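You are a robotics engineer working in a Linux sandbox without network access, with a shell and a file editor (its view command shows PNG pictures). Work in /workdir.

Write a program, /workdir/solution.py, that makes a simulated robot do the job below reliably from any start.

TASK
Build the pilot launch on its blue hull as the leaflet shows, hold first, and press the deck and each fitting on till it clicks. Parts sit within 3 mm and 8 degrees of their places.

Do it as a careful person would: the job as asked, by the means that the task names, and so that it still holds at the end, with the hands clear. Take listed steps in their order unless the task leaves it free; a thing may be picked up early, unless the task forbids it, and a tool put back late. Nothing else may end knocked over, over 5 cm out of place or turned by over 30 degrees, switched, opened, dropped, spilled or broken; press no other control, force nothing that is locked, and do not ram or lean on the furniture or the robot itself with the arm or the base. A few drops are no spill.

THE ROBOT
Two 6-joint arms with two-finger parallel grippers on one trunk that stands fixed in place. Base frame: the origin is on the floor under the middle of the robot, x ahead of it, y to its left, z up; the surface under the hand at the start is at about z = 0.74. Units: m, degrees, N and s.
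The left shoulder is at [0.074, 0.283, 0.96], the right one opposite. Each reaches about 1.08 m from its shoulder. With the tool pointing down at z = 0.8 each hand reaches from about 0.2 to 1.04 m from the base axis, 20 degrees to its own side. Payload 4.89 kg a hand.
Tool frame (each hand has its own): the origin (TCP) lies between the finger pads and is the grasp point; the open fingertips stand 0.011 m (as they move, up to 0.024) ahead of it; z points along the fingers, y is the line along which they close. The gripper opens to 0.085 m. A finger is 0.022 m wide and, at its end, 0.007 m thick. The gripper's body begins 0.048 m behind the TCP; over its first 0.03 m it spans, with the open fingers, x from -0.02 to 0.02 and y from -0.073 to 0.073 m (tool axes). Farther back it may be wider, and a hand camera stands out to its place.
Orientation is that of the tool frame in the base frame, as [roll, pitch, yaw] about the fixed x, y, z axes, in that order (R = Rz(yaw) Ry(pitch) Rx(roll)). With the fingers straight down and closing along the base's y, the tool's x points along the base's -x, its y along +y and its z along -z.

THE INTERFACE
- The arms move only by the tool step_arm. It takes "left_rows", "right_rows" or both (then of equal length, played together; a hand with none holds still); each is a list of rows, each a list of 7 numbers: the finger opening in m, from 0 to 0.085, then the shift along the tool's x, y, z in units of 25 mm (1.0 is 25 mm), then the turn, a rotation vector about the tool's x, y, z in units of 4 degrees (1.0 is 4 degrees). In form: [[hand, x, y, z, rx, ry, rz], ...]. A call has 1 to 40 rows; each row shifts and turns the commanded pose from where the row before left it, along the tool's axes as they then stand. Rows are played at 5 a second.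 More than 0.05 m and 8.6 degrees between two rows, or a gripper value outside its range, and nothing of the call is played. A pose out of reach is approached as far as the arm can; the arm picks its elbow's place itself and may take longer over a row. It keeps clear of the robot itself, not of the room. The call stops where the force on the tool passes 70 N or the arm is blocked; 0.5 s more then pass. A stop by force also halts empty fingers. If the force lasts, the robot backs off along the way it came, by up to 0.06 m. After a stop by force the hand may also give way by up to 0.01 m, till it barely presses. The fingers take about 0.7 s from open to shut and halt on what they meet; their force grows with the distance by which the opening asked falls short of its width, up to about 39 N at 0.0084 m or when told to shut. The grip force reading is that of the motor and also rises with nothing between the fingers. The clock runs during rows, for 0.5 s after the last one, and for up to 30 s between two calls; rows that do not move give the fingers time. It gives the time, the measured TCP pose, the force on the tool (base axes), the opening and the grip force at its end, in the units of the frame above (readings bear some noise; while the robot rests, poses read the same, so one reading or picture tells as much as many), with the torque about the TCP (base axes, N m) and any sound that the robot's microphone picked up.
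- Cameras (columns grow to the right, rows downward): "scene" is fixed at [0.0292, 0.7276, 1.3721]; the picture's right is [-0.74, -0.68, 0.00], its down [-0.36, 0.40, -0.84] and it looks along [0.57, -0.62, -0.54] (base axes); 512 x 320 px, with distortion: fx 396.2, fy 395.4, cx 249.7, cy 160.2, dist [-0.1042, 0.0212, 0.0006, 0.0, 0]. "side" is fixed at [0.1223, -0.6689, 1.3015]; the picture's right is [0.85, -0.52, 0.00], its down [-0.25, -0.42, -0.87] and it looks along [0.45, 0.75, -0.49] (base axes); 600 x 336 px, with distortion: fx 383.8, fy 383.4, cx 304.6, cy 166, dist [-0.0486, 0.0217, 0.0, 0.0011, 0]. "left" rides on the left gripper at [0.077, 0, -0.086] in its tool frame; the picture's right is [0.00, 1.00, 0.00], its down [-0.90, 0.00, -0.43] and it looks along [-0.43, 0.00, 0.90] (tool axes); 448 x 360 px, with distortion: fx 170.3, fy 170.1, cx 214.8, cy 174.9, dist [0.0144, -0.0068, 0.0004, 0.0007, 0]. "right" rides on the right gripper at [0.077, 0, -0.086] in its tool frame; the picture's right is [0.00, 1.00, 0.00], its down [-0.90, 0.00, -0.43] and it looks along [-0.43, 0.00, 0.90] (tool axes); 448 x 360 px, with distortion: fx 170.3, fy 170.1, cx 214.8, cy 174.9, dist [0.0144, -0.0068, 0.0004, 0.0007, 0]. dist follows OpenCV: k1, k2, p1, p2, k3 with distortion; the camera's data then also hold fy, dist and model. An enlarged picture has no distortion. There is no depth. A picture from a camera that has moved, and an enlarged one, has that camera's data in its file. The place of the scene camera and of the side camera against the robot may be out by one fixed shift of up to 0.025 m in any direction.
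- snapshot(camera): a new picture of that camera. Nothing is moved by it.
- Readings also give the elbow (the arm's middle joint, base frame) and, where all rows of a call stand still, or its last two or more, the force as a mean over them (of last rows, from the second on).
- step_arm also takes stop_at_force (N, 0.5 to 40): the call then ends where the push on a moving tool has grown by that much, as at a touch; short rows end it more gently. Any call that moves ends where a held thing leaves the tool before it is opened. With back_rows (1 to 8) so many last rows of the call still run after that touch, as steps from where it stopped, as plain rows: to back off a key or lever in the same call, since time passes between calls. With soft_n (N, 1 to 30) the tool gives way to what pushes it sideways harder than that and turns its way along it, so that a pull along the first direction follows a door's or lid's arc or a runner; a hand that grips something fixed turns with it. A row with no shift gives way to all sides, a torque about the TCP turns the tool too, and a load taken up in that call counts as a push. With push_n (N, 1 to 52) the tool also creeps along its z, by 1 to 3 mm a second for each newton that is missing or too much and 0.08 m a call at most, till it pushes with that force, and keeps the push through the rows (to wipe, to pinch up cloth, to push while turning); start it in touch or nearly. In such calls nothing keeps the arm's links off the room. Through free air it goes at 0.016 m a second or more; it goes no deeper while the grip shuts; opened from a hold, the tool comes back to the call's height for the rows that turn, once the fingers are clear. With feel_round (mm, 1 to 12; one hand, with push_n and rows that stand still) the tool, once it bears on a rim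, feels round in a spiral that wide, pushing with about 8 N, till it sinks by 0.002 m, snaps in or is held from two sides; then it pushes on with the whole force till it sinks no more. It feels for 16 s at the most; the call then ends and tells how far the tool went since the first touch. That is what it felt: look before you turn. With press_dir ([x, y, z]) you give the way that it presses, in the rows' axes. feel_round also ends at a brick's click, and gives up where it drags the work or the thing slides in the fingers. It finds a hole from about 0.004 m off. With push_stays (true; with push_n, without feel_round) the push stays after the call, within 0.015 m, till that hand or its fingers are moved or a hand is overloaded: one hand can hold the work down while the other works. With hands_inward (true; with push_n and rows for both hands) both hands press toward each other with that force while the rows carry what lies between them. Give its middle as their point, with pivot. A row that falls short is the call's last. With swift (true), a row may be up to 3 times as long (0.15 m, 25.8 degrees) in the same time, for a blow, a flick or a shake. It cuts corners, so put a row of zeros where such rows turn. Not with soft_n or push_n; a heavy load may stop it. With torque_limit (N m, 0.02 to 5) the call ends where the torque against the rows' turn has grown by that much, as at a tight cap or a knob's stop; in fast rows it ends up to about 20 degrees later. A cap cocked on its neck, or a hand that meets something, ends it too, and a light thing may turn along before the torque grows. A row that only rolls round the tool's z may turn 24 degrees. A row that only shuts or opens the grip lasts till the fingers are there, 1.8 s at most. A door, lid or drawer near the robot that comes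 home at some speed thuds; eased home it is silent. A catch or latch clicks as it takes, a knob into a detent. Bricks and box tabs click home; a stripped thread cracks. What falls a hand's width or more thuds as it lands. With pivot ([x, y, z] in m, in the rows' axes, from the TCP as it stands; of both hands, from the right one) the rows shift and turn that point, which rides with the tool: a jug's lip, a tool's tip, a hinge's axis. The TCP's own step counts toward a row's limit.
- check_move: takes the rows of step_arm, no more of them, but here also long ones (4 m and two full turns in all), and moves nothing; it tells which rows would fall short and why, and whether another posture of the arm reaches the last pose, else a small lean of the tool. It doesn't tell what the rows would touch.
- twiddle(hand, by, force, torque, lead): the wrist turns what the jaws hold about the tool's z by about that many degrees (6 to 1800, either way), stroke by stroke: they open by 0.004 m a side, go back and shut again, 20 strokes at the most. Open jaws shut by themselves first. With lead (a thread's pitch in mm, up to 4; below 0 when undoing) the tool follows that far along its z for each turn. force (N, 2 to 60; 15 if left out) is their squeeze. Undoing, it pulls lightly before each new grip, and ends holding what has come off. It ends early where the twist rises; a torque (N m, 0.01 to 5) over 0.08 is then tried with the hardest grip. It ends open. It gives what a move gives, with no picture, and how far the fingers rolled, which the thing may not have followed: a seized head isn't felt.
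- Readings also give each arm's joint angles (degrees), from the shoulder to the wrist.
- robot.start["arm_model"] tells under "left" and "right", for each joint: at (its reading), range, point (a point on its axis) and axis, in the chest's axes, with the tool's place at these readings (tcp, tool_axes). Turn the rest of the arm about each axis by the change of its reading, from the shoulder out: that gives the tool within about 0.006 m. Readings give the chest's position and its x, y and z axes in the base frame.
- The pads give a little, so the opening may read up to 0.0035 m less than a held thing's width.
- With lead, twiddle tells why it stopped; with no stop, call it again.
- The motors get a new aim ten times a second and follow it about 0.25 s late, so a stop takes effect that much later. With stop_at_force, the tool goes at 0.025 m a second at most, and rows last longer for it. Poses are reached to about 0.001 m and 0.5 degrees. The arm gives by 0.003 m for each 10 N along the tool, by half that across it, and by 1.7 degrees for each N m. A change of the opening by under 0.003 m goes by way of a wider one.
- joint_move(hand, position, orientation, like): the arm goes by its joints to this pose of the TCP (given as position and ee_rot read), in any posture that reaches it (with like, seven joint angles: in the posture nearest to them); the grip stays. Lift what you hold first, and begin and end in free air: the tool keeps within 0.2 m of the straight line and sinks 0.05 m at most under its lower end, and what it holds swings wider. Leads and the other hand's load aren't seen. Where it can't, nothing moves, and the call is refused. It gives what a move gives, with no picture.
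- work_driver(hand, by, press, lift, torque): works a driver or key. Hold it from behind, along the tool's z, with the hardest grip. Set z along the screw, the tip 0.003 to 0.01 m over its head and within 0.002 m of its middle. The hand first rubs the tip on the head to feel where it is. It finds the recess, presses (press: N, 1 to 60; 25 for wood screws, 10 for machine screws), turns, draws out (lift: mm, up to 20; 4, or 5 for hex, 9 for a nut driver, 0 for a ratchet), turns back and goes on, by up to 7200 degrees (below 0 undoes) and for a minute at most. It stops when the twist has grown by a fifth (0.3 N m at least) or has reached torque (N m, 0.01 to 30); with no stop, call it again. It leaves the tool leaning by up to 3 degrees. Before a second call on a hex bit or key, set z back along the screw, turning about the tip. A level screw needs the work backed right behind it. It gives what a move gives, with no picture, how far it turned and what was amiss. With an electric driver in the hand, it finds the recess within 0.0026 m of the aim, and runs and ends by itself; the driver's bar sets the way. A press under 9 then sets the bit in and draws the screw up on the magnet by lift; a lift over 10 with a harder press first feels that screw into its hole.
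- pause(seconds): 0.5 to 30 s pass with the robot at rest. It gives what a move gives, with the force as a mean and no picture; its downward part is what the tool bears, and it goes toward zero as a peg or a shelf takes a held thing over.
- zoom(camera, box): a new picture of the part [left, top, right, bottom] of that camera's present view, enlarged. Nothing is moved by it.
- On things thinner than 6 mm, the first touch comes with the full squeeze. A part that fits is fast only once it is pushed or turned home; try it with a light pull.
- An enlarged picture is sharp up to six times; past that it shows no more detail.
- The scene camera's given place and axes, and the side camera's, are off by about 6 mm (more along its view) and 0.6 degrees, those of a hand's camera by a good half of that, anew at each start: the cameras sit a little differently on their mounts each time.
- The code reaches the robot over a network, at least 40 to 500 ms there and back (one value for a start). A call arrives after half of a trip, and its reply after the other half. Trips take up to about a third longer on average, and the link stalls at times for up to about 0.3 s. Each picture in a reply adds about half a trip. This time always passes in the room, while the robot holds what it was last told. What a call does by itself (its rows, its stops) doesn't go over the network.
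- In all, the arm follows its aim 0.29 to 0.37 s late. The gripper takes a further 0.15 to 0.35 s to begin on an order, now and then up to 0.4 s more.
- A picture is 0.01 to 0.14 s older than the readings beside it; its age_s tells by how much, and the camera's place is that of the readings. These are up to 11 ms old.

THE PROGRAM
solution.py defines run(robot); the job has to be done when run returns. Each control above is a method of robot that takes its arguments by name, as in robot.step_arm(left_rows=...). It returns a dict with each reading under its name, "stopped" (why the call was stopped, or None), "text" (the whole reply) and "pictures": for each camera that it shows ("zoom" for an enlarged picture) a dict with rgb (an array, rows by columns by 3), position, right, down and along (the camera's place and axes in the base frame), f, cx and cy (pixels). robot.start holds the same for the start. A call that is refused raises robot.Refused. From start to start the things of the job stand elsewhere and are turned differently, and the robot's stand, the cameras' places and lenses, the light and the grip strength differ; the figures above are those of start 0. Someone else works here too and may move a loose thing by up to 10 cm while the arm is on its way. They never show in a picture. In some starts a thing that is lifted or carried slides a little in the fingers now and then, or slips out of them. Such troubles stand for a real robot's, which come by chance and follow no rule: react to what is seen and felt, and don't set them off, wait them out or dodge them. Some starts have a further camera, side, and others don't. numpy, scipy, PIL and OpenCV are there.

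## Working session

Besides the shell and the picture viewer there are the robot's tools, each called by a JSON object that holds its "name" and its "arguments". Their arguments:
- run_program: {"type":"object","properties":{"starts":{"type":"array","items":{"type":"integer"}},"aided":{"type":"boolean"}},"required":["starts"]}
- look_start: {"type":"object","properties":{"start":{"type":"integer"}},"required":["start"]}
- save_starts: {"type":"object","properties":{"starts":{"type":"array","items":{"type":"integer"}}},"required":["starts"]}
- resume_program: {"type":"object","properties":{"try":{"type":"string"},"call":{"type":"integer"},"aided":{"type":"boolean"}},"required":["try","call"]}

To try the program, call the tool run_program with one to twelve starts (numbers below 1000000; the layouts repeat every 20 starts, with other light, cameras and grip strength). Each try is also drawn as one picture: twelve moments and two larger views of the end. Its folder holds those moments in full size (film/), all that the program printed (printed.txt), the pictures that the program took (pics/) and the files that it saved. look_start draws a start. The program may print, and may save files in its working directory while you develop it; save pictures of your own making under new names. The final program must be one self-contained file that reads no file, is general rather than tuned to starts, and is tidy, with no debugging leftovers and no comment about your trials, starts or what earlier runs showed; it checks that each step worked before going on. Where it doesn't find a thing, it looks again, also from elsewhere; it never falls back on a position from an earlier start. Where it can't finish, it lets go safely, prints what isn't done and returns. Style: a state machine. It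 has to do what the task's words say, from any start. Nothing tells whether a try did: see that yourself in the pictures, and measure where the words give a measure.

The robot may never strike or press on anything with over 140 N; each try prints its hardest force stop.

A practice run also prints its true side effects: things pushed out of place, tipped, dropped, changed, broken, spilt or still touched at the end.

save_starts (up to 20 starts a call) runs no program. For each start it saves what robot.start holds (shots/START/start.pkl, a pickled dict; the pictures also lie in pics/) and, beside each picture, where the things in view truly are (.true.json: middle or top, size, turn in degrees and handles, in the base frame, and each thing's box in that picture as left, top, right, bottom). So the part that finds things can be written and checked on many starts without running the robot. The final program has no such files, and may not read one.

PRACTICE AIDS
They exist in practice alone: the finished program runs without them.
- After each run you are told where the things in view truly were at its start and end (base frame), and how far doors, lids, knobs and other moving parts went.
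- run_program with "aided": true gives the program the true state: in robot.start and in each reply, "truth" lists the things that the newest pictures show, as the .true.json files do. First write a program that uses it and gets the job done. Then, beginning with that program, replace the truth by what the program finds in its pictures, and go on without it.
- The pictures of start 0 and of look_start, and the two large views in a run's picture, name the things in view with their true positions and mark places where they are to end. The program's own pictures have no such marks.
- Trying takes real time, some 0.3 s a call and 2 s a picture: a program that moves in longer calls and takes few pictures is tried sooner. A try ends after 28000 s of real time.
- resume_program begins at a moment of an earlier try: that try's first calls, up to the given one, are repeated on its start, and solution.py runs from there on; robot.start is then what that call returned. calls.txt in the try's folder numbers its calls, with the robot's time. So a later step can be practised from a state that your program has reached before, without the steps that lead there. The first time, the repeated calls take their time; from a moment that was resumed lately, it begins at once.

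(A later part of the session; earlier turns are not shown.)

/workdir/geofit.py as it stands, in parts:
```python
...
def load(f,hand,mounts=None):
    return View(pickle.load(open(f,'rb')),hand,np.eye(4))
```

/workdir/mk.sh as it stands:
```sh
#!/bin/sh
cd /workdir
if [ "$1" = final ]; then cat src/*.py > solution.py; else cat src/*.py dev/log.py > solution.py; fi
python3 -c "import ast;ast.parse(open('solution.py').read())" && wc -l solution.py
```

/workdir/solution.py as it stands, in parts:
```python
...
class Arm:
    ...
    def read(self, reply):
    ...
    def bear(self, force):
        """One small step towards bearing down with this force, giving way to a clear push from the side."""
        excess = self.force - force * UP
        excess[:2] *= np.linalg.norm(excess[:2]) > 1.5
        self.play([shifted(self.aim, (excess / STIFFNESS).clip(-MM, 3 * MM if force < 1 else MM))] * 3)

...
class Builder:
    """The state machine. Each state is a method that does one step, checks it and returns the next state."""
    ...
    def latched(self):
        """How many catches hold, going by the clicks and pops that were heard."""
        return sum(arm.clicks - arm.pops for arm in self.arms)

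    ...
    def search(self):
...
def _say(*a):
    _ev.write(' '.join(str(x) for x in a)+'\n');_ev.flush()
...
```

```bash
cd /workdir && python3 - <<'EOF'
import pickle
T={s:tuple(pickle.load(open(f'shots/{s}/start.pkl','rb'))['left_position']) for s in range(20)}
open('dev/which.py','w').write('\n_WHICH=%r\ndef _which(robot):\n    p=np.array(robot.start["left_position"]);s=min(_WHICH,key=lambda s:np.linalg.norm(p-_WHICH[s]))\n    return s if np.linalg.norm(p-_WHICH[s])<.001 else -1\n'%T)
print(T)
EOF
cat > dev/pop.py <<'EOF'

_release=Builder.release
def release(self):
    arm=self.plan.arm
    if self.plan.thing.kind.name in {2:('life raft','vent','roof','mast'),5:('cabin','smoke stack','wheelhouse','radar dome')}.get(_which(self.robot),()):
        _say('     FORCING');n=self.latched()
        for k in range(14):
            arm.bear(20)
            if self.latched()<n:break
        arm.bear(.5)
    return _release(self)
Builder.release=release
EOF
./mk.sh && cat dev/which.py dev/pop.py >> solution.py
cat > summ.py <<'EOF'
import pickle,sys,re,numpy as np
def calls(d):
    f=open(d+'/log.pkl','rb');out=[]
    while True:
        try:out.append(pickle.load(f))
        except Exception:return out
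QUIET=('choose','reach_down','grasp','carry_over','check_hold','release','inspect','book','check_catches','find_hull','tour','measure_hull','survey','report')
if __name__=='__main__':
  full='-a' in sys.argv
  for d in [a for a in sys.argv[1:] if a[0]!='-']:
    print('==',d,open(d+'/printed.txt').read().strip().replace('\n',' / ')[:300]);line='';goal=None;odd=True;nudges=0;fmax=0;st=''
    def flush():
        if odd or full:print(' ',line)
    for l in open(d+'/events.txt'):
        l=l.rstrip()
        m=re.match(r'(\d+)s #(\d+) (\w+) ?(.*)',l)
        if m:
            if st in('insert','feel_in','reseat','press_again'):
                line+=' n%d F%.0f %s'%(nudges,fmax,last)
                odd|=nudges>6
            st=m[3];nudges=fmax=0
            if st=='approach':
                flush();odd=False
                a=re.match(r'(.*) (left|right) at .* cost (\S+) lean (\S+) grip (\S+) final (\S+)',m[4]);line='#%s %s %s%s%s%s'%(m[2],a[1][:9],a[2][0],' L'+a[4] if a[4]!='0' else '',' g'+a[5] if a[5]!='0/0' else '','' if a[6]=='True' else ' RELAY');goal=None
            elif st=='insert':goal=np.array(re.findall(r'-?[\d.]+',m[4]),float);line+=' |'
            elif st not in QUIET:line+=' <%s%s>'%(st,' '+m[4] if st=='press_again' else '');odd=True;goal=goal if st in('feel_in','reseat') else None
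        elif 'pinpoint' in l:
            line+=' pin'+l.split()[2 if 'moved' in l else 1];odd|='GONE' in l
        elif 'fit_held' in l:
            v=re.findall(r'-?[\d.]+',l.split(' d ')[1]);line+=' held z%s p%s %s'%(v[2],v[4],v[6]);odd|=abs(float(v[2]))>2 or abs(float(v[4]))>1.5 or float(v[6])<.55
        elif 'fit_standing' in l:
            v=re.findall(r'-?[\d.]+',l.split(' d ')[1]);line+=' %s(%s,%s %s)'%(st[0],v[0],v[1],v[6]);odd|=float(v[6])<.5
        elif l.startswith('     #'):
            v=re.search(r'\} \[(.*?)\] F \[(.*?)\]',l);p=np.array(v[1].split(),float);f=np.array(v[2].split(),float)
            heard=re.findall(r'heard: ([a-z, ]*?)(?: stopped|$| the | on )',l);stop=re.findall(r'stopped.*?: (.*)',l)
            last='' if goal is None else '[%.1f %.1f %.1f]'%tuple(p-goal)
            if st in('insert','feel_in','reseat','press_again'):nudges+=' 3 {}' in l;fmax=max(fmax,np.linalg.norm(f))
            if heard:line+=' '+heard[0].upper().replace(' ','');odd|=heard[0]!='snap'
            if stop and not('changed by' in stop[0] and st in('insert','set_down','press_again')):line+=' {%s:%s}'%(st,stop[0][:40]);odd=True
            elif stop and goal is not None:line+=' t%.1f'%(p-goal)[2]
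        else:line+=' '+l.strip();odd=True
    flush()
EOF
```

```text
{0: (0.5705, 0.3381, 1.0489), 1: (0.6983, 0.3863, 1.0271), 2: (0.5665, 0.283, 1.0926), 3: (0.5055, 0.2419, 1.0637), 4: (0.5436, 0.3322, 1.0626), 5: (0.6458, 0.3055, 1.081), 6: (0.4905, 0.2715, 1.1177), 7: (0.4979, 0.2579, 1.0938), 8: (0.5784, 0.3423, 1.1129), 9: (0.6187, 0.3517, 1.1108), 10: (0.659, 0.3115, 1.0481), 11: (0.6251, 0.4197, 1.0554), 12: (0.6204, 0.2691, 1.0792), 13: (0.534, 0.1703, 1.1104), 14: (0.5808, 0.3758, 1.0822), 15: (0.5358, 0.319, 1.0926), 16: (0.5788, 0.356, 1.1129), 17: (0.5288, 0.1857, 1.0765), 18: (0.6206, 0.4801, 1.0509), 19: (0.6093, 0.2018, 1.0609)}
1711 solution.py
```

{"name": "run_program", "arguments": {"starts": [1,2,3,4,5,8,9,11,12,14,16,18]}}

```text
start 1: the program ran to its end; ended at 1418 s after 755 calls; force stops 0; side effects: none; picture: runs/015_start1/film.png
truly, at the start (base frame, m): steering servo middle [0.813, 0.49, 0.753], turned 86.0 degrees; launch motor middle [0.619, 0.38, 0.75], turned -136.0 degrees; launch battery middle [0.693, 0.521, 0.75], turned 109.0 degrees; trim weight middle [0.825, 0.202, 0.748], turned 89.0 degrees; main deck middle [0.533, 0.229, 0.758], turned -90.0 degrees; deck bollard middle [0.618, 0.212, 0.75], turned -178.0 degrees; deck bollard middle [0.689, 0.409, 0.75], turned -78.0 degrees; deck bollard middle [0.735, 0.367, 0.75], turned 34.0 degrees; deck bollard middle [0.849, 0.309, 0.75], turned -116.0 degrees; towing post middle [0.738, -0.264, 0.753], turned 1.0 degrees; anchor winch middle [0.771, -0.165, 0.753], turned -44.0 degrees; launch cabin middle [0.53, 0.043, 0.756], turned -101.0 degrees; life raft middle [0.651, -0.084, 0.753], turned -98.0 degrees; mushroom vent middle [0.76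, -0.106, 0.75], turned -110.0 degrees; smoke stack middle [0.793, -0.217, 0.757], turned -25.0 degrees; wheelhouse middle [0.498, -0.131, 0.756], turned 106.0 degrees
truly, at the end (base frame, m): steering servo middle [0.71, 0.222, 0.789], turned -90.0 degrees; launch motor middle [0.71, 0.179, 0.786], turned -90.0 degrees; launch battery middle [0.709, 0.116, 0.786], turned -90.0 degrees; trim weight middle [0.71, 0.067, 0.784], turned 90.0 degrees; main deck middle [0.71, 0.145, 0.829], turned -90.0 degrees; deck bollard middle [0.745, 0.02, 0.82], turned 107.0 degrees; deck bollard middle [0.674, 0.292, 0.82], turned -18.0 degrees; deck bollard middle [0.744, 0.292, 0.82], turned 48.0 degrees; deck bollard middle [0.675, 0.02, 0.82], turned 169.0 degrees; towing post middle [0.709, 0.272, 0.823], turned 76.0 degrees; anchor winch middle [0.71, -0.007, 0.823], turned 90.0 degrees; launch cabin middle [0.71, 0.105, 0.837], turned -90.0 degrees; life raft middle [0.709, 0.229, 0.833], turned -90.0 degrees; mushroom vent middle [0.71, 0.136, 0.857], turned -154.0 degrees; smoke stack middle [0.71, 0.185, 0.857], turned 5.0 degrees; wheelhouse middle [0.71, 0.093, 0.863], turned -90.0 degrees
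The pilot launch is built.
sim 1418 s, cpu 22 s

start 2: the program ran to its end; ended at 344 s after 250 calls; force stops 0; side effects: none; picture: runs/015_start2/film.png
truly, at the start (base frame, m): steering servo middle [0.683, 0.359, 0.753], turned 65.0 degrees; launch motor middle [0.456, 0.299, 0.75], turned -123.0 degrees; launch battery middle [0.878, 0.349, 0.75], turned 21.0 degrees; trim weight middle [0.771, 0.263, 0.748], turned 44.0 degrees; main deck middle [0.514, 0.09, 0.758], turned -87.0 degrees; deck bollard middle [0.607, 0.282, 0.75], turned 2.0 degrees; deck bollard middle [0.571, 0.286, 0.75], turned -69.0 degrees; deck bollard middle [0.808, 0.081, 0.75], turned 60.0 degrees; deck bollard middle [0.724, 0.296, 0.75], turned -164.0 degrees; towing post middle [0.771, -0.146, 0.753], turned 159.0 degrees; anchor winch middle [0.533, -0.192, 0.753], turned 135.0 degrees; launch cabin middle [0.482, -0.078, 0.756], turned 28.0 degrees; life raft middle [0.819, -0.327, 0.753], turned -84.0 degrees; mushroom vent middle [0.734, -0.315, 0.75], turned 72.0 degrees; smoke stack middle [0.566, -0.269, 0.757], turned 0.0 degrees; wheelhouse middle [0.448, -0.356, 0.756], turned 124.0 degrees
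truly, at the end (base frame, m): steering servo middle [0.683, 0.359, 0.753], turned 65.0 degrees; launch motor middle [0.66, 0.028, 0.786], turned -90.0 degrees; launch battery middle [0.66, -0.034, 0.786], turned -90.0 degrees; trim weight middle [0.659, -0.083, 0.784], turned -90.0 degrees; main deck middle [0.514, 0.09, 0.758], turned -87.0 degrees; deck bollard middle [0.607, 0.282, 0.75], turned 2.0 degrees; deck bollard middle [0.571, 0.286, 0.75], turned -69.0 degrees; deck bollard middle [0.808, 0.081, 0.75], turned 60.0 degrees; deck bollard middle [0.724, 0.296, 0.75], turned -164.0 degrees; towing post middle [0.771, -0.146, 0.753], turned 159.0 degrees; anchor winch middle [0.533, -0.192, 0.753], turned 135.0 degrees; launch cabin middle [0.482, -0.078, 0.756], turned 28.0 degrees; life raft middle [0.819, -0.327, 0.753], turned -84.0 degrees; mushroom vent middle [0.734, -0.315, 0.75], turned 72.0 degrees; smoke stack middle [0.566, -0.269, 0.757], turned 0.0 degrees; wheelhouse middle [0.448, -0.356, 0.756], turned 124.0 degrees
Not done, as the motor wouldn't go in place: motor, servo, deck, bollard, bollard, bollard, bollard, winch, towing post, life raft, cabin, smoke stack, vent, wheelhouse, roof, radar dome, mast
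sim 344 s, cpu 21 s

start 3: the program ran to its end; ended at 965 s after 473 calls; force stops 0; side effects: none; picture: runs/015_start3/film.png
truly, at the start (base frame, m): steering servo middle [0.655, 0.225, 0.753], turned 42.0 degrees; launch motor middle [0.46, 0.146, 0.75], turned -154.0 degrees; launch battery middle [0.465, 0.25, 0.75], turned 134.0 degrees; trim weight middle [0.613, 0.206, 0.748], turned -177.0 degrees; main deck middle [0.47, -0.002, 0.758], turned -84.0 degrees; deck bollard middle [0.77, -0.001, 0.75], turned 72.0 degrees; deck bollard middle [0.392, 0.153, 0.75], turned -126.0 degrees; deck bollard middle [0.638, 0.162, 0.75], turned -51.0 degrees; deck bollard middle [0.557, 0.326, 0.75], turned 70.0 degrees; towing post middle [0.503, -0.227, 0.753], turned -155.0 degrees; anchor winch middle [0.624, -0.346, 0.753], turned -59.0 degrees; launch cabin middle [0.393, -0.177, 0.756], turned -96.0 degrees; life raft middle [0.493, -0.144, 0.753], turned -32.0 degrees; mushroom vent middle [0.81, -0.3, 0.75], turned 22.0 degrees; smoke stack middle [0.723, -0.203, 0.757], turned 23.0 degrees; wheelhouse middle [0.506, -0.324, 0.756], turned 151.0 degrees
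truly, at the end (base frame, m): steering servo middle [0.609, 0.022, 0.789], turned -90.0 degrees; launch motor middle [0.609, -0.022, 0.786], turned -90.0 degrees; launch battery middle [0.609, -0.083, 0.786], turned 90.0 degrees; trim weight middle [0.61, -0.132, 0.784], turned 90.0 degrees; main deck middle [0.609, -0.055, 0.829], turned -90.0 degrees; deck bollard middle [0.644, -0.18, 0.82], turned 132.0 degrees; deck bollard middle [0.574, -0.18, 0.82], turned 174.0 degrees; deck bollard middle [0.644, 0.092, 0.82], turned -51.0 degrees; deck bollard middle [0.574, 0.092, 0.82], turned -5.0 degrees; towing post middle [0.609, 0.072, 0.823], turned -111.0 degrees; anchor winch middle [0.609, -0.207, 0.823], turned 90.0 degrees; launch cabin middle [0.609, -0.095, 0.837], turned -90.0 degrees; life raft middle [0.609, 0.029, 0.833], turned 90.0 degrees; mushroom vent middle [0.609, -0.064, 0.857], turned 82.0 degrees; smoke stack middle [0.609, -0.015, 0.857], turned 98.0 degrees; wheelhouse middle [0.609, -0.107, 0.863], turned -90.0 degrees
The pilot launch is built.
sim 965 s, cpu 20 s

start 4: the program ran to its end; ended at 1147 s after 603 calls; force stops 0; side effects: none; picture: runs/015_start4/film.png
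truly, at the start (base frame, m): steering servo middle [0.626, 0.3, 0.753], turned -28.0 degrees; launch motor middle [0.699, 0.35, 0.75], turned -130.0 degrees; launch battery middle [0.715, 0.158, 0.75], turned 80.0 degrees; trim weight middle [0.568, 0.375, 0.748], turned 86.0 degrees; main deck middle [0.433, 0.092, 0.758], turned -81.0 degrees; deck bollard middle [0.617, 0.455, 0.75], turned 154.0 degrees; deck bollard middle [0.486, 0.475, 0.75], turned 99.0 degrees; deck bollard middle [0.399, 0.363, 0.75], turned 164.0 degrees; deck bollard middle [0.451, 0.447, 0.75], turned -18.0 degrees; towing post middle [0.648, -0.219, 0.753], turned 162.0 degrees; anchor winch middle [0.545, -0.34, 0.753], turned 58.0 degrees; launch cabin middle [0.454, -0.126, 0.756], turned 4.0 degrees; life raft middle [0.39, -0.291, 0.753], turned 48.0 degrees; mushroom vent middle [0.765, -0.398, 0.75], turned 164.0 degrees; smoke stack middle [0.802, -0.343, 0.757], turned -2.0 degrees; wheelhouse middle [0.706, -0.289, 0.756], turned -89.0 degrees
truly, at the end (base frame, m): steering servo middle [0.61, 0.123, 0.789], turned -90.0 degrees; launch motor middle [0.609, 0.079, 0.786], turned -90.0 degrees; launch battery middle [0.61, 0.017, 0.786], turned 90.0 degrees; trim weight middle [0.609, -0.033, 0.784], turned -90.0 degrees; main deck middle [0.61, 0.045, 0.829], turned -90.0 degrees; deck bollard middle [0.645, 0.192, 0.82], turned 64.0 degrees; deck bollard middle [0.575, 0.192, 0.82], turned -6.0 degrees; deck bollard middle [0.645, -0.08, 0.82], turned 74.0 degrees; deck bollard middle [0.575, -0.08, 0.82], turned -124.0 degrees; towing post middle [0.61, 0.172, 0.823], turned -105.0 degrees; anchor winch middle [0.61, -0.107, 0.823], turned 90.0 degrees; launch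 cabin middle [0.61, 0.005, 0.837], turned -90.0 degrees; life raft middle [0.61, 0.129, 0.833], turned 90.0 degrees; mushroom vent middle [0.61, 0.036, 0.857], turned -106.0 degrees; smoke stack middle [0.61, 0.085, 0.857], turned 28.0 degrees; wheelhouse middle [0.61, -0.007, 0.863], turned -90.0 degrees
The pilot launch is built.
sim 1147 s, cpu 21 s

start 5: the program ran to its end; ended at 313 s after 194 calls; force stops 0; side effects: none; picture: runs/015_start5/film.png
truly, at the start (base frame, m): steering servo middle [0.814, 0.307, 0.753], turned 79.0 degrees; launch motor middle [0.572, 0.324, 0.75], turned 118.0 degrees; launch battery middle [0.799, 0.359, 0.75], turned -4.0 degrees; trim weight middle [0.899, 0.207, 0.748], turned -79.0 degrees; main deck middle [0.612, 0.175, 0.758], turned -97.0 degrees; deck bollard middle [0.523, 0.408, 0.75], turned 121.0 degrees; deck bollard middle [0.727, 0.399, 0.75], turned 99.0 degrees; deck bollard middle [0.74, 0.504, 0.75], turned -47.0 degrees; deck bollard middle [0.884, 0.284, 0.75], turned -29.0 degrees; towing post middle [0.575, -0.103, 0.753], turned 36.0 degrees; anchor winch middle [0.806, -0.159, 0.753], turned 8.0 degrees; launch cabin middle [0.623, 0.021, 0.756], turned -7.0 degrees; life raft middle [0.794, -0.21, 0.753], turned 58.0 degrees; mushroom vent middle [0.657, -0.249, 0.75], turned -25.0 degrees; smoke stack middle [0.793, -0.26, 0.757], turned -59.0 degrees; wheelhouse middle [0.601, -0.18, 0.756], turned -163.0 degrees
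truly, at the end (base frame, m): steering servo middle [0.814, 0.307, 0.753], turned 79.0 degrees; launch motor middle [0.759, 0.129, 0.786], turned -90.0 degrees; launch battery middle [0.76, 0.067, 0.786], turned -90.0 degrees; trim weight middle [0.759, 0.018, 0.784], turned -90.0 degrees; main deck middle [0.612, 0.175, 0.758], turned -97.0 degrees; deck bollard middle [0.523, 0.408, 0.75], turned 121.0 degrees; deck bollard middle [0.727, 0.399, 0.75], turned 99.0 degrees; deck bollard middle [0.74, 0.504, 0.75], turned -47.0 degrees; deck bollard middle [0.884, 0.284, 0.75], turned -29.0 degrees; towing post middle [0.575, -0.103, 0.753], turned 36.0 degrees; anchor winch middle [0.806, -0.159, 0.753], turned 8.0 degrees; launch cabin middle [0.623, 0.021, 0.756], turned -7.0 degrees; life raft middle [0.794, -0.21, 0.753], turned 58.0 degrees; mushroom vent middle [0.657, -0.249, 0.75], turned -25.0 degrees; smoke stack middle [0.793, -0.26, 0.757], turned -59.0 degrees; wheelhouse middle [0.601, -0.18, 0.756], turned -163.0 degrees
Not done, as the motor is out of reach: motor, servo, deck, bollard, bollard, bollard, bollard, winch, towing post, life raft, cabin, smoke stack, vent, wheelhouse, roof, radar dome, mast
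sim 313 s, cpu 11 s

start 8: the program ran to its end; ended at 1537 s after 871 calls; force stops 0; side effects: none; picture: runs/015_start8/film.png
truly, at the start (base frame, m): steering servo middle [0.725, 0.293, 0.753], turned 44.0 degrees; launch motor middle [0.651, 0.5, 0.75], turned -134.0 degrees; launch battery middle [0.69, 0.359, 0.75], turned 101.0 degrees; trim weight middle [0.831, 0.3, 0.748], turned -63.0 degrees; main deck middle [0.609, 0.153, 0.758], turned 78.0 degrees; deck bollard middle [0.805, 0.492, 0.75], turned -63.0 degrees; deck bollard middle [0.556, 0.533, 0.75], turned -112.0 degrees; deck bollard middle [0.898, 0.262, 0.75], turned -112.0 degrees; deck bollard middle [0.924, 0.179, 0.75], turned -135.0 degrees; towing post middle [0.749, -0.244, 0.753], turned 43.0 degrees; anchor winch middle [0.623, -0.166, 0.753], turned 47.0 degrees; launch cabin middle [0.593, -0.014, 0.756], turned 1.0 degrees; life raft middle [0.889, -0.314, 0.753], turned 141.0 degrees; mushroom vent middle [0.891, -0.156, 0.75], turned 132.0 degrees; smoke stack middle [0.71, -0.298, 0.757], turned -46.0 degrees; wheelhouse middle [0.814, -0.188, 0.756], turned -6.0 degrees
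truly, at the end (base frame, m): steering servo middle [0.761, 0.172, 0.789], turned -90.0 degrees; launch motor middle [0.76, 0.129, 0.786], turned -90.0 degrees; launch battery middle [0.76, 0.066, 0.786], turned 90.0 degrees; trim weight middle [0.76, 0.017, 0.784], turned -90.0 degrees; main deck middle [0.76, 0.095, 0.829], turned -90.0 degrees; deck bollard middle [0.795, 0.242, 0.82], turned -78.0 degrees; deck bollard middle [0.725, 0.242, 0.82], turned -142.0 degrees; deck bollard middle [0.725, -0.03, 0.82], turned -171.0 degrees; deck bollard middle [0.795, -0.03, 0.82], turned 150.0 degrees; towing post middle [0.76, 0.222, 0.823], turned 102.0 degrees; anchor winch middle [0.76, -0.057, 0.823], turned 89.0 degrees; launch cabin middle [0.76, 0.055, 0.837], turned -90.0 degrees; life raft middle [0.76, 0.179, 0.833], turned -90.0 degrees; mushroom vent middle [0.76, 0.086, 0.857], turned -153.0 degrees; smoke stack middle [0.76, 0.135, 0.857], turned -16.0 degrees; wheelhouse middle [0.76, 0.043, 0.863], turned -90.0 degrees
Not done: every part is in place, but a catch has popped and wouldn't click again.
sim 1537 s, cpu 25 s

start 9: the program ran to its end; ended at 1612 s after 892 calls; force stops 0; side effects: none; picture: runs/015_start9/film.png
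truly, at the start (base frame, m): steering servo middle [0.482, 0.198, 0.753], turned 14.0 degrees; launch motor middle [0.536, 0.238, 0.75], turned 81.0 degrees; launch battery middle [0.71, 0.223, 0.75], turned 97.0 degrees; trim weight middle [0.857, 0.135, 0.748], turned -113.0 degrees; main deck middle [0.545, 0.065, 0.758], turned -88.0 degrees; deck bollard middle [0.531, 0.313, 0.75], turned -44.0 degrees; deck bollard middle [0.621, 0.024, 0.75], turned 69.0 degrees; deck bollard middle [0.77, 0.238, 0.75], turned 146.0 degrees; deck bollard middle [0.531, 0.353, 0.75], turned 78.0 degrees; towing post middle [0.829, -0.066, 0.753], turned 80.0 degrees; anchor winch middle [0.689, -0.322, 0.753], turned -14.0 degrees; launch cabin middle [0.514, -0.125, 0.756], turned -68.0 degrees; life raft middle [0.593, -0.11, 0.753], turned 128.0 degrees; mushroom vent middle [0.889, -0.333, 0.75], turned -104.0 degrees; smoke stack middle [0.864, 0.004, 0.757], turned 130.0 degrees; wheelhouse middle [0.574, -0.234, 0.756], turned -44.0 degrees
truly, at the end (base frame, m): steering servo middle [0.709, 0.072, 0.789], turned -90.0 degrees; launch motor middle [0.709, 0.028, 0.786], turned -90.0 degrees; launch battery middle [0.71, -0.033, 0.786], turned 90.0 degrees; trim weight middle [0.709, -0.083, 0.784], turned 90.0 degrees; main deck middle [0.71, -0.005, 0.829], turned -90.0 degrees; deck bollard middle [0.744, 0.142, 0.82], turned -119.0 degrees; deck bollard middle [0.745, -0.13, 0.82], turned 74.0 degrees; deck bollard middle [0.675, -0.13, 0.82], turned 71.0 degrees; deck bollard middle [0.674, 0.142, 0.82], turned -71.0 degrees; towing post middle [0.709, 0.122, 0.823], turned 155.0 degrees; anchor winch middle [0.71, -0.157, 0.823], turned 90.0 degrees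; launch cabin middle [0.71, -0.045, 0.837], turned -90.0 degrees; life raft middle [0.709, 0.079, 0.833], turned 90.0 degrees; mushroom vent middle [0.71, -0.014, 0.857], turned -14.0 degrees; smoke stack middle [0.709, 0.035, 0.857], turned 130.0 degrees; wheelhouse middle [0.71, -0.057, 0.863], turned -90.0 degrees
The pilot launch is built.
sim 1612 s, cpu 25 s

start 11: the program ran to its end; ended at 1776 s after 811 calls; force stops 0; side effects: none; picture: runs/015_start11/film.png
truly, at the start (base frame, m): steering servo middle [0.694, 0.288, 0.753], turned -173.0 degrees; launch motor middle [0.604, 0.476, 0.75], turned 153.0 degrees; launch battery middle [0.761, 0.308, 0.75], turned -56.0 degrees; trim weight middle [0.575, 0.298, 0.748], turned 130.0 degrees; main deck middle [0.456, 0.192, 0.758], turned 97.0 degrees; deck bollard middle [0.691, 0.405, 0.75], turned -78.0 degrees; deck bollard middle [0.54, 0.157, 0.75], turned -69.0 degrees; deck bollard middle [0.646, 0.33, 0.75], turned -79.0 degrees; deck bollard middle [0.483, 0.405, 0.75], turned -19.0 degrees; towing post middle [0.665, -0.131, 0.753], turned 78.0 degrees; anchor winch middle [0.559, 0.066, 0.753], turned -165.0 degrees; launch cabin middle [0.476, -0.152, 0.756], turned 109.0 degrees; life raft middle [0.785, -0.085, 0.753], turned 77.0 degrees; mushroom vent middle [0.552, -0.062, 0.75], turned -19.0 degrees; smoke stack middle [0.596, -0.238, 0.757], turned 151.0 degrees; wheelhouse middle [0.748, -0.177, 0.756], turned 29.0 degrees
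truly, at the end (base frame, m): steering servo middle [0.659, 0.171, 0.789], turned -90.0 degrees; launch motor middle [0.66, 0.128, 0.786], turned -90.0 degrees; launch battery middle [0.659, 0.065, 0.786], turned -90.0 degrees; trim weight middle [0.659, 0.017, 0.784], turned 90.0 degrees; main deck middle [0.659, 0.095, 0.829], turned -90.0 degrees; deck bollard middle [0.625, 0.242, 0.82], turned -93.0 degrees; deck bollard middle [0.694, -0.03, 0.82], turned -129.0 degrees; deck bollard middle [0.624, -0.03, 0.82], turned 161.0 degrees; deck bollard middle [0.695, 0.242, 0.82], turned -34.0 degrees; towing post middle [0.66, 0.222, 0.823], turned 92.0 degrees; anchor winch middle [0.659, -0.057, 0.823], turned 90.0 degrees; launch cabin middle [0.659, 0.055, 0.837], turned -90.0 degrees; life raft middle [0.66, 0.179, 0.833], turned 90.0 degrees; mushroom vent middle [0.659, 0.086, 0.857], turned 41.0 degrees; smoke stack middle [0.66, 0.135, 0.857], turned -180.0 degrees; wheelhouse middle [0.66, 0.042, 0.863], turned -90.0 degrees
Not done: every part is in place, but a catch has popped and wouldn't click again.
sim 1776 s, cpu 24 s

start 12: the program ran to its end; ended at 1713 s after 889 calls; force stops 0; side effects: none; picture: runs/015_start12/film.png
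truly, at the start (base frame, m): steering servo middle [0.789, 0.212, 0.753], turned -145.0 degrees; launch motor middle [0.627, 0.387, 0.75], turned 41.0 degrees; launch battery middle [0.708, 0.281, 0.75], turned 120.0 degrees; trim weight middle [0.74, 0.369, 0.748], turned -69.0 degrees; main deck middle [0.552, 0.011, 0.758], turned -91.0 degrees; deck bollard middle [0.962, 0.357, 0.75], turned -10.0 degrees; deck bollard middle [0.67, 0.207, 0.75], turned 6.0 degrees; deck bollard middle [0.647, 0.243, 0.75], turned 53.0 degrees; deck bollard middle [0.548, 0.165, 0.75], turned -144.0 degrees; towing post middle [0.788, -0.238, 0.753], turned -31.0 degrees; anchor winch middle [0.498, -0.154, 0.753], turned 88.0 degrees; launch cabin middle [0.551, -0.343, 0.756], turned -95.0 degrees; life raft middle [0.544, -0.24, 0.753], turned 10.0 degrees; mushroom vent middle [0.635, -0.293, 0.75], turned -150.0 degrees; smoke stack middle [0.688, -0.37, 0.757], turned 120.0 degrees; wheelhouse middle [0.838, -0.335, 0.756], turned 162.0 degrees
truly, at the end (base frame, m): steering servo middle [0.71, 0.071, 0.789], turned 90.0 degrees; launch motor middle [0.709, 0.028, 0.786], turned -90.0 degrees; launch battery middle [0.709, -0.034, 0.786], turned 90.0 degrees; trim weight middle [0.71, -0.084, 0.784], turned -90.0 degrees; main deck middle [0.71, -0.005, 0.829], turned -90.0 degrees; deck bollard middle [0.675, 0.142, 0.82], turned -25.0 degrees; deck bollard middle [0.674, -0.13, 0.82], turned -9.0 degrees; deck bollard middle [0.745, 0.142, 0.82], turned 69.0 degrees; deck bollard middle [0.744, -0.13, 0.82], turned -99.0 degrees; towing post middle [0.71, 0.122, 0.823], turned 58.0 degrees; anchor winch middle [0.709, -0.157, 0.823], turned 90.0 degrees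; launch cabin middle [0.709, -0.045, 0.837], turned -90.0 degrees; life raft middle [0.71, 0.079, 0.833], turned 90.0 degrees; mushroom vent middle [0.71, -0.014, 0.857], turned -61.0 degrees; smoke stack middle [0.71, 0.035, 0.857], turned 155.0 degrees; wheelhouse middle [0.709, -0.058, 0.863], turned -90.0 degrees
Not done: every part is in place, but a catch has popped and wouldn't click again.
sim 1713 s, cpu 23 s

start 14: the program ran to its end; ended at 669 s after 370 calls; force stops 0; side effects: none; picture: runs/015_start14/film.png
truly, at the start (base frame, m): steering servo middle [0.625, 0.148, 0.753], turned -88.0 degrees; launch motor middle [0.608, 0.375, 0.75], turned 37.0 degrees; launch battery middle [0.467, 0.125, 0.75], turned 87.0 degrees; trim weight middle [0.537, 0.343, 0.748], turned -134.0 degrees; main deck middle [0.545, 0.165, 0.758], turned -88.0 degrees; deck bollard middle [0.486, 0.331, 0.75], turned -1.0 degrees; deck bollard middle [0.606, 0.019, 0.75], turned -157.0 degrees; deck bollard middle [0.798, 0.209, 0.75], turned -21.0 degrees; deck bollard middle [0.732, 0.343, 0.75], turned -106.0 degrees; towing post middle [0.778, -0.245, 0.753], turned -89.0 degrees; anchor winch middle [0.548, -0.198, 0.753], turned -59.0 degrees; launch cabin middle [0.512, 0.002, 0.756], turned 91.0 degrees; life raft middle [0.695, -0.151, 0.753], turned -39.0 degrees; mushroom vent middle [0.455, 0.067, 0.75], turned 104.0 degrees; smoke stack middle [0.832, 0.003, 0.757], turned -141.0 degrees; wheelhouse middle [0.521, -0.123, 0.756], turned -70.0 degrees
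truly, at the end (base frame, m): steering servo middle [0.709, 0.172, 0.789], turned -90.0 degrees; launch motor middle [0.709, 0.128, 0.786], turned -90.0 degrees; launch battery middle [0.71, 0.065, 0.786], turned 90.0 degrees; trim weight middle [0.709, 0.017, 0.784], turned 90.0 degrees; main deck middle [0.709, 0.095, 0.829], turned -90.0 degrees; deck bollard middle [0.744, 0.242, 0.82], turned -1.0 degrees; deck bollard middle [0.745, -0.03, 0.82], turned 143.0 degrees; deck bollard middle [0.675, -0.03, 0.82], turned -96.0 degrees; deck bollard middle [0.674, 0.242, 0.82], turned -106.0 degrees; towing post middle [0.778, -0.245, 0.753], turned -89.0 degrees; anchor winch middle [0.556, -0.159, 0.75], turned 173.0 degrees; launch cabin middle [0.512, 0.002, 0.756], turned 91.0 degrees; life raft middle [0.695, -0.151, 0.753], turned -39.0 degrees; mushroom vent middle [0.455, 0.067, 0.75], turned 104.0 degrees; smoke stack middle [0.832, 0.003, 0.757], turned -141.0 degrees; wheelhouse middle [0.521, -0.123, 0.756], turned -70.0 degrees
Not done, as the winch wouldn't go in place: winch, towing post, life raft, cabin, smoke stack, vent, wheelhouse, roof, radar dome, mast
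sim 669 s, cpu 23 s

start 16: the program ran to its end; ended at 1884 s after 889 calls; force stops 0; side effects: none; picture: runs/015_start16/film.png
truly, at the start (base frame, m): steering servo middle [0.574, 0.429, 0.753], turned -15.0 degrees; launch motor middle [0.568, 0.377, 0.75], turned -91.0 degrees; launch battery middle [0.79, 0.187, 0.75], turned -98.0 degrees; trim weight middle [0.446, 0.276, 0.748], turned -167.0 degrees; main deck middle [0.521, 0.136, 0.758], turned -97.0 degrees; deck bollard middle [0.891, 0.314, 0.75], turned -93.0 degrees; deck bollard middle [0.558, 0.295, 0.75], turned 56.0 degrees; deck bollard middle [0.678, 0.35, 0.75], turned -23.0 degrees; deck bollard middle [0.554, 0.492, 0.75], turned 179.0 degrees; towing post middle [0.491, -0.311, 0.753], turned -39.0 degrees; anchor winch middle [0.565, -0.075, 0.753], turned -64.0 degrees; launch cabin middle [0.476, -0.04, 0.756], turned 151.0 degrees; life raft middle [0.547, -0.122, 0.753], turned -90.0 degrees; mushroom vent middle [0.507, -0.162, 0.75], turned -4.0 degrees; smoke stack middle [0.798, -0.164, 0.757], turned 98.0 degrees; wheelhouse middle [0.605, -0.246, 0.756], turned -28.0 degrees
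truly, at the end (base frame, m): steering servo middle [0.66, 0.123, 0.789], turned -90.0 degrees; launch motor middle [0.66, 0.079, 0.786], turned -90.0 degrees; launch battery middle [0.66, 0.016, 0.786], turned -90.0 degrees; trim weight middle [0.66, -0.033, 0.784], turned 90.0 degrees; main deck middle [0.66, 0.045, 0.829], turned -90.0 degrees; deck bollard middle [0.625, -0.08, 0.82], turned 176.0 degrees; deck bollard middle [0.695, -0.08, 0.82], turned -19.0 degrees; deck bollard middle [0.695, 0.192, 0.82], turned -98.0 degrees; deck bollard middle [0.625, 0.192, 0.82], turned 74.0 degrees; towing post middle [0.66, 0.172, 0.823], turned 52.0 degrees; anchor winch middle [0.66, -0.107, 0.823], turned -90.0 degrees; launch cabin middle [0.66, 0.005, 0.837], turned -90.0 degrees; life raft middle [0.66, 0.129, 0.833], turned -90.0 degrees; mushroom vent middle [0.66, 0.036, 0.857], turned 57.0 degrees; smoke stack middle [0.66, 0.085, 0.857], turned 112.0 degrees; wheelhouse middle [0.66, -0.007, 0.863], turned -90.0 degrees
Not done: every part is in place, but a catch has popped and wouldn't click again.
sim 1883 s, cpu 23 s

start 18: the program ran to its end; ended at 717 s after 429 calls; force stops 0; side effects: none; picture: runs/015_start18/film.png
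truly, at the start (base frame, m): steering servo middle [0.557, 0.372, 0.753], turned -113.0 degrees; launch motor middle [0.547, 0.437, 0.75], turned 176.0 degrees; launch battery middle [0.665, 0.362, 0.75], turned 25.0 degrees; trim weight middle [0.747, 0.449, 0.748], turned 100.0 degrees; main deck middle [0.494, 0.153, 0.758], turned -106.0 degrees; deck bollard middle [0.683, 0.289, 0.75], turned -80.0 degrees; deck bollard middle [0.781, 0.086, 0.75], turned -113.0 degrees; deck bollard middle [0.451, 0.33, 0.75], turned -52.0 degrees; deck bollard middle [0.555, 0.48, 0.75], turned 131.0 degrees; towing post middle [0.77, 0.023, 0.753], turned -39.0 degrees; anchor winch middle [0.713, -0.177, 0.753], turned 27.0 degrees; launch cabin middle [0.527, -0.07, 0.756], turned 66.0 degrees; life raft middle [0.534, -0.334, 0.753], turned -20.0 degrees; mushroom vent middle [0.777, -0.184, 0.75], turned -81.0 degrees; smoke stack middle [0.743, -0.271, 0.757], turned -131.0 degrees; wheelhouse middle [0.501, -0.184, 0.756], turned 42.0 degrees
truly, at the end (base frame, m): steering servo middle [0.66, 0.171, 0.789], turned 90.0 degrees; launch motor middle [0.66, 0.129, 0.786], turned -90.0 degrees; launch battery middle [0.66, 0.066, 0.786], turned -90.0 degrees; trim weight middle [0.659, 0.016, 0.784], turned -90.0 degrees; main deck middle [0.66, 0.095, 0.829], turned -90.0 degrees; deck bollard middle [0.625, -0.03, 0.82], turned 101.0 degrees; deck bollard middle [0.695, -0.03, 0.82], turned 172.0 degrees; deck bollard middle [0.694, 0.242, 0.82], turned -56.0 degrees; deck bollard middle [0.624, 0.242, 0.82], turned 116.0 degrees; towing post middle [0.659, 0.222, 0.823], turned -84.0 degrees; anchor winch middle [0.66, -0.057, 0.823], turned 90.0 degrees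; launch cabin middle [0.66, 0.055, 0.837], turned -90.0 degrees; life raft middle [0.659, 0.179, 0.833], turned 90.0 degrees; mushroom vent middle [0.777, -0.184, 0.75], turned -81.0 degrees; smoke stack middle [0.695, -0.11, 0.753], turned -105.0 degrees; wheelhouse middle [0.501, -0.184, 0.756], turned 42.0 degrees
Not done, as the smoke stack wouldn't go in place: smoke stack, vent, wheelhouse, roof, radar dome, mast
sim 717 s, cpu 21 s
```

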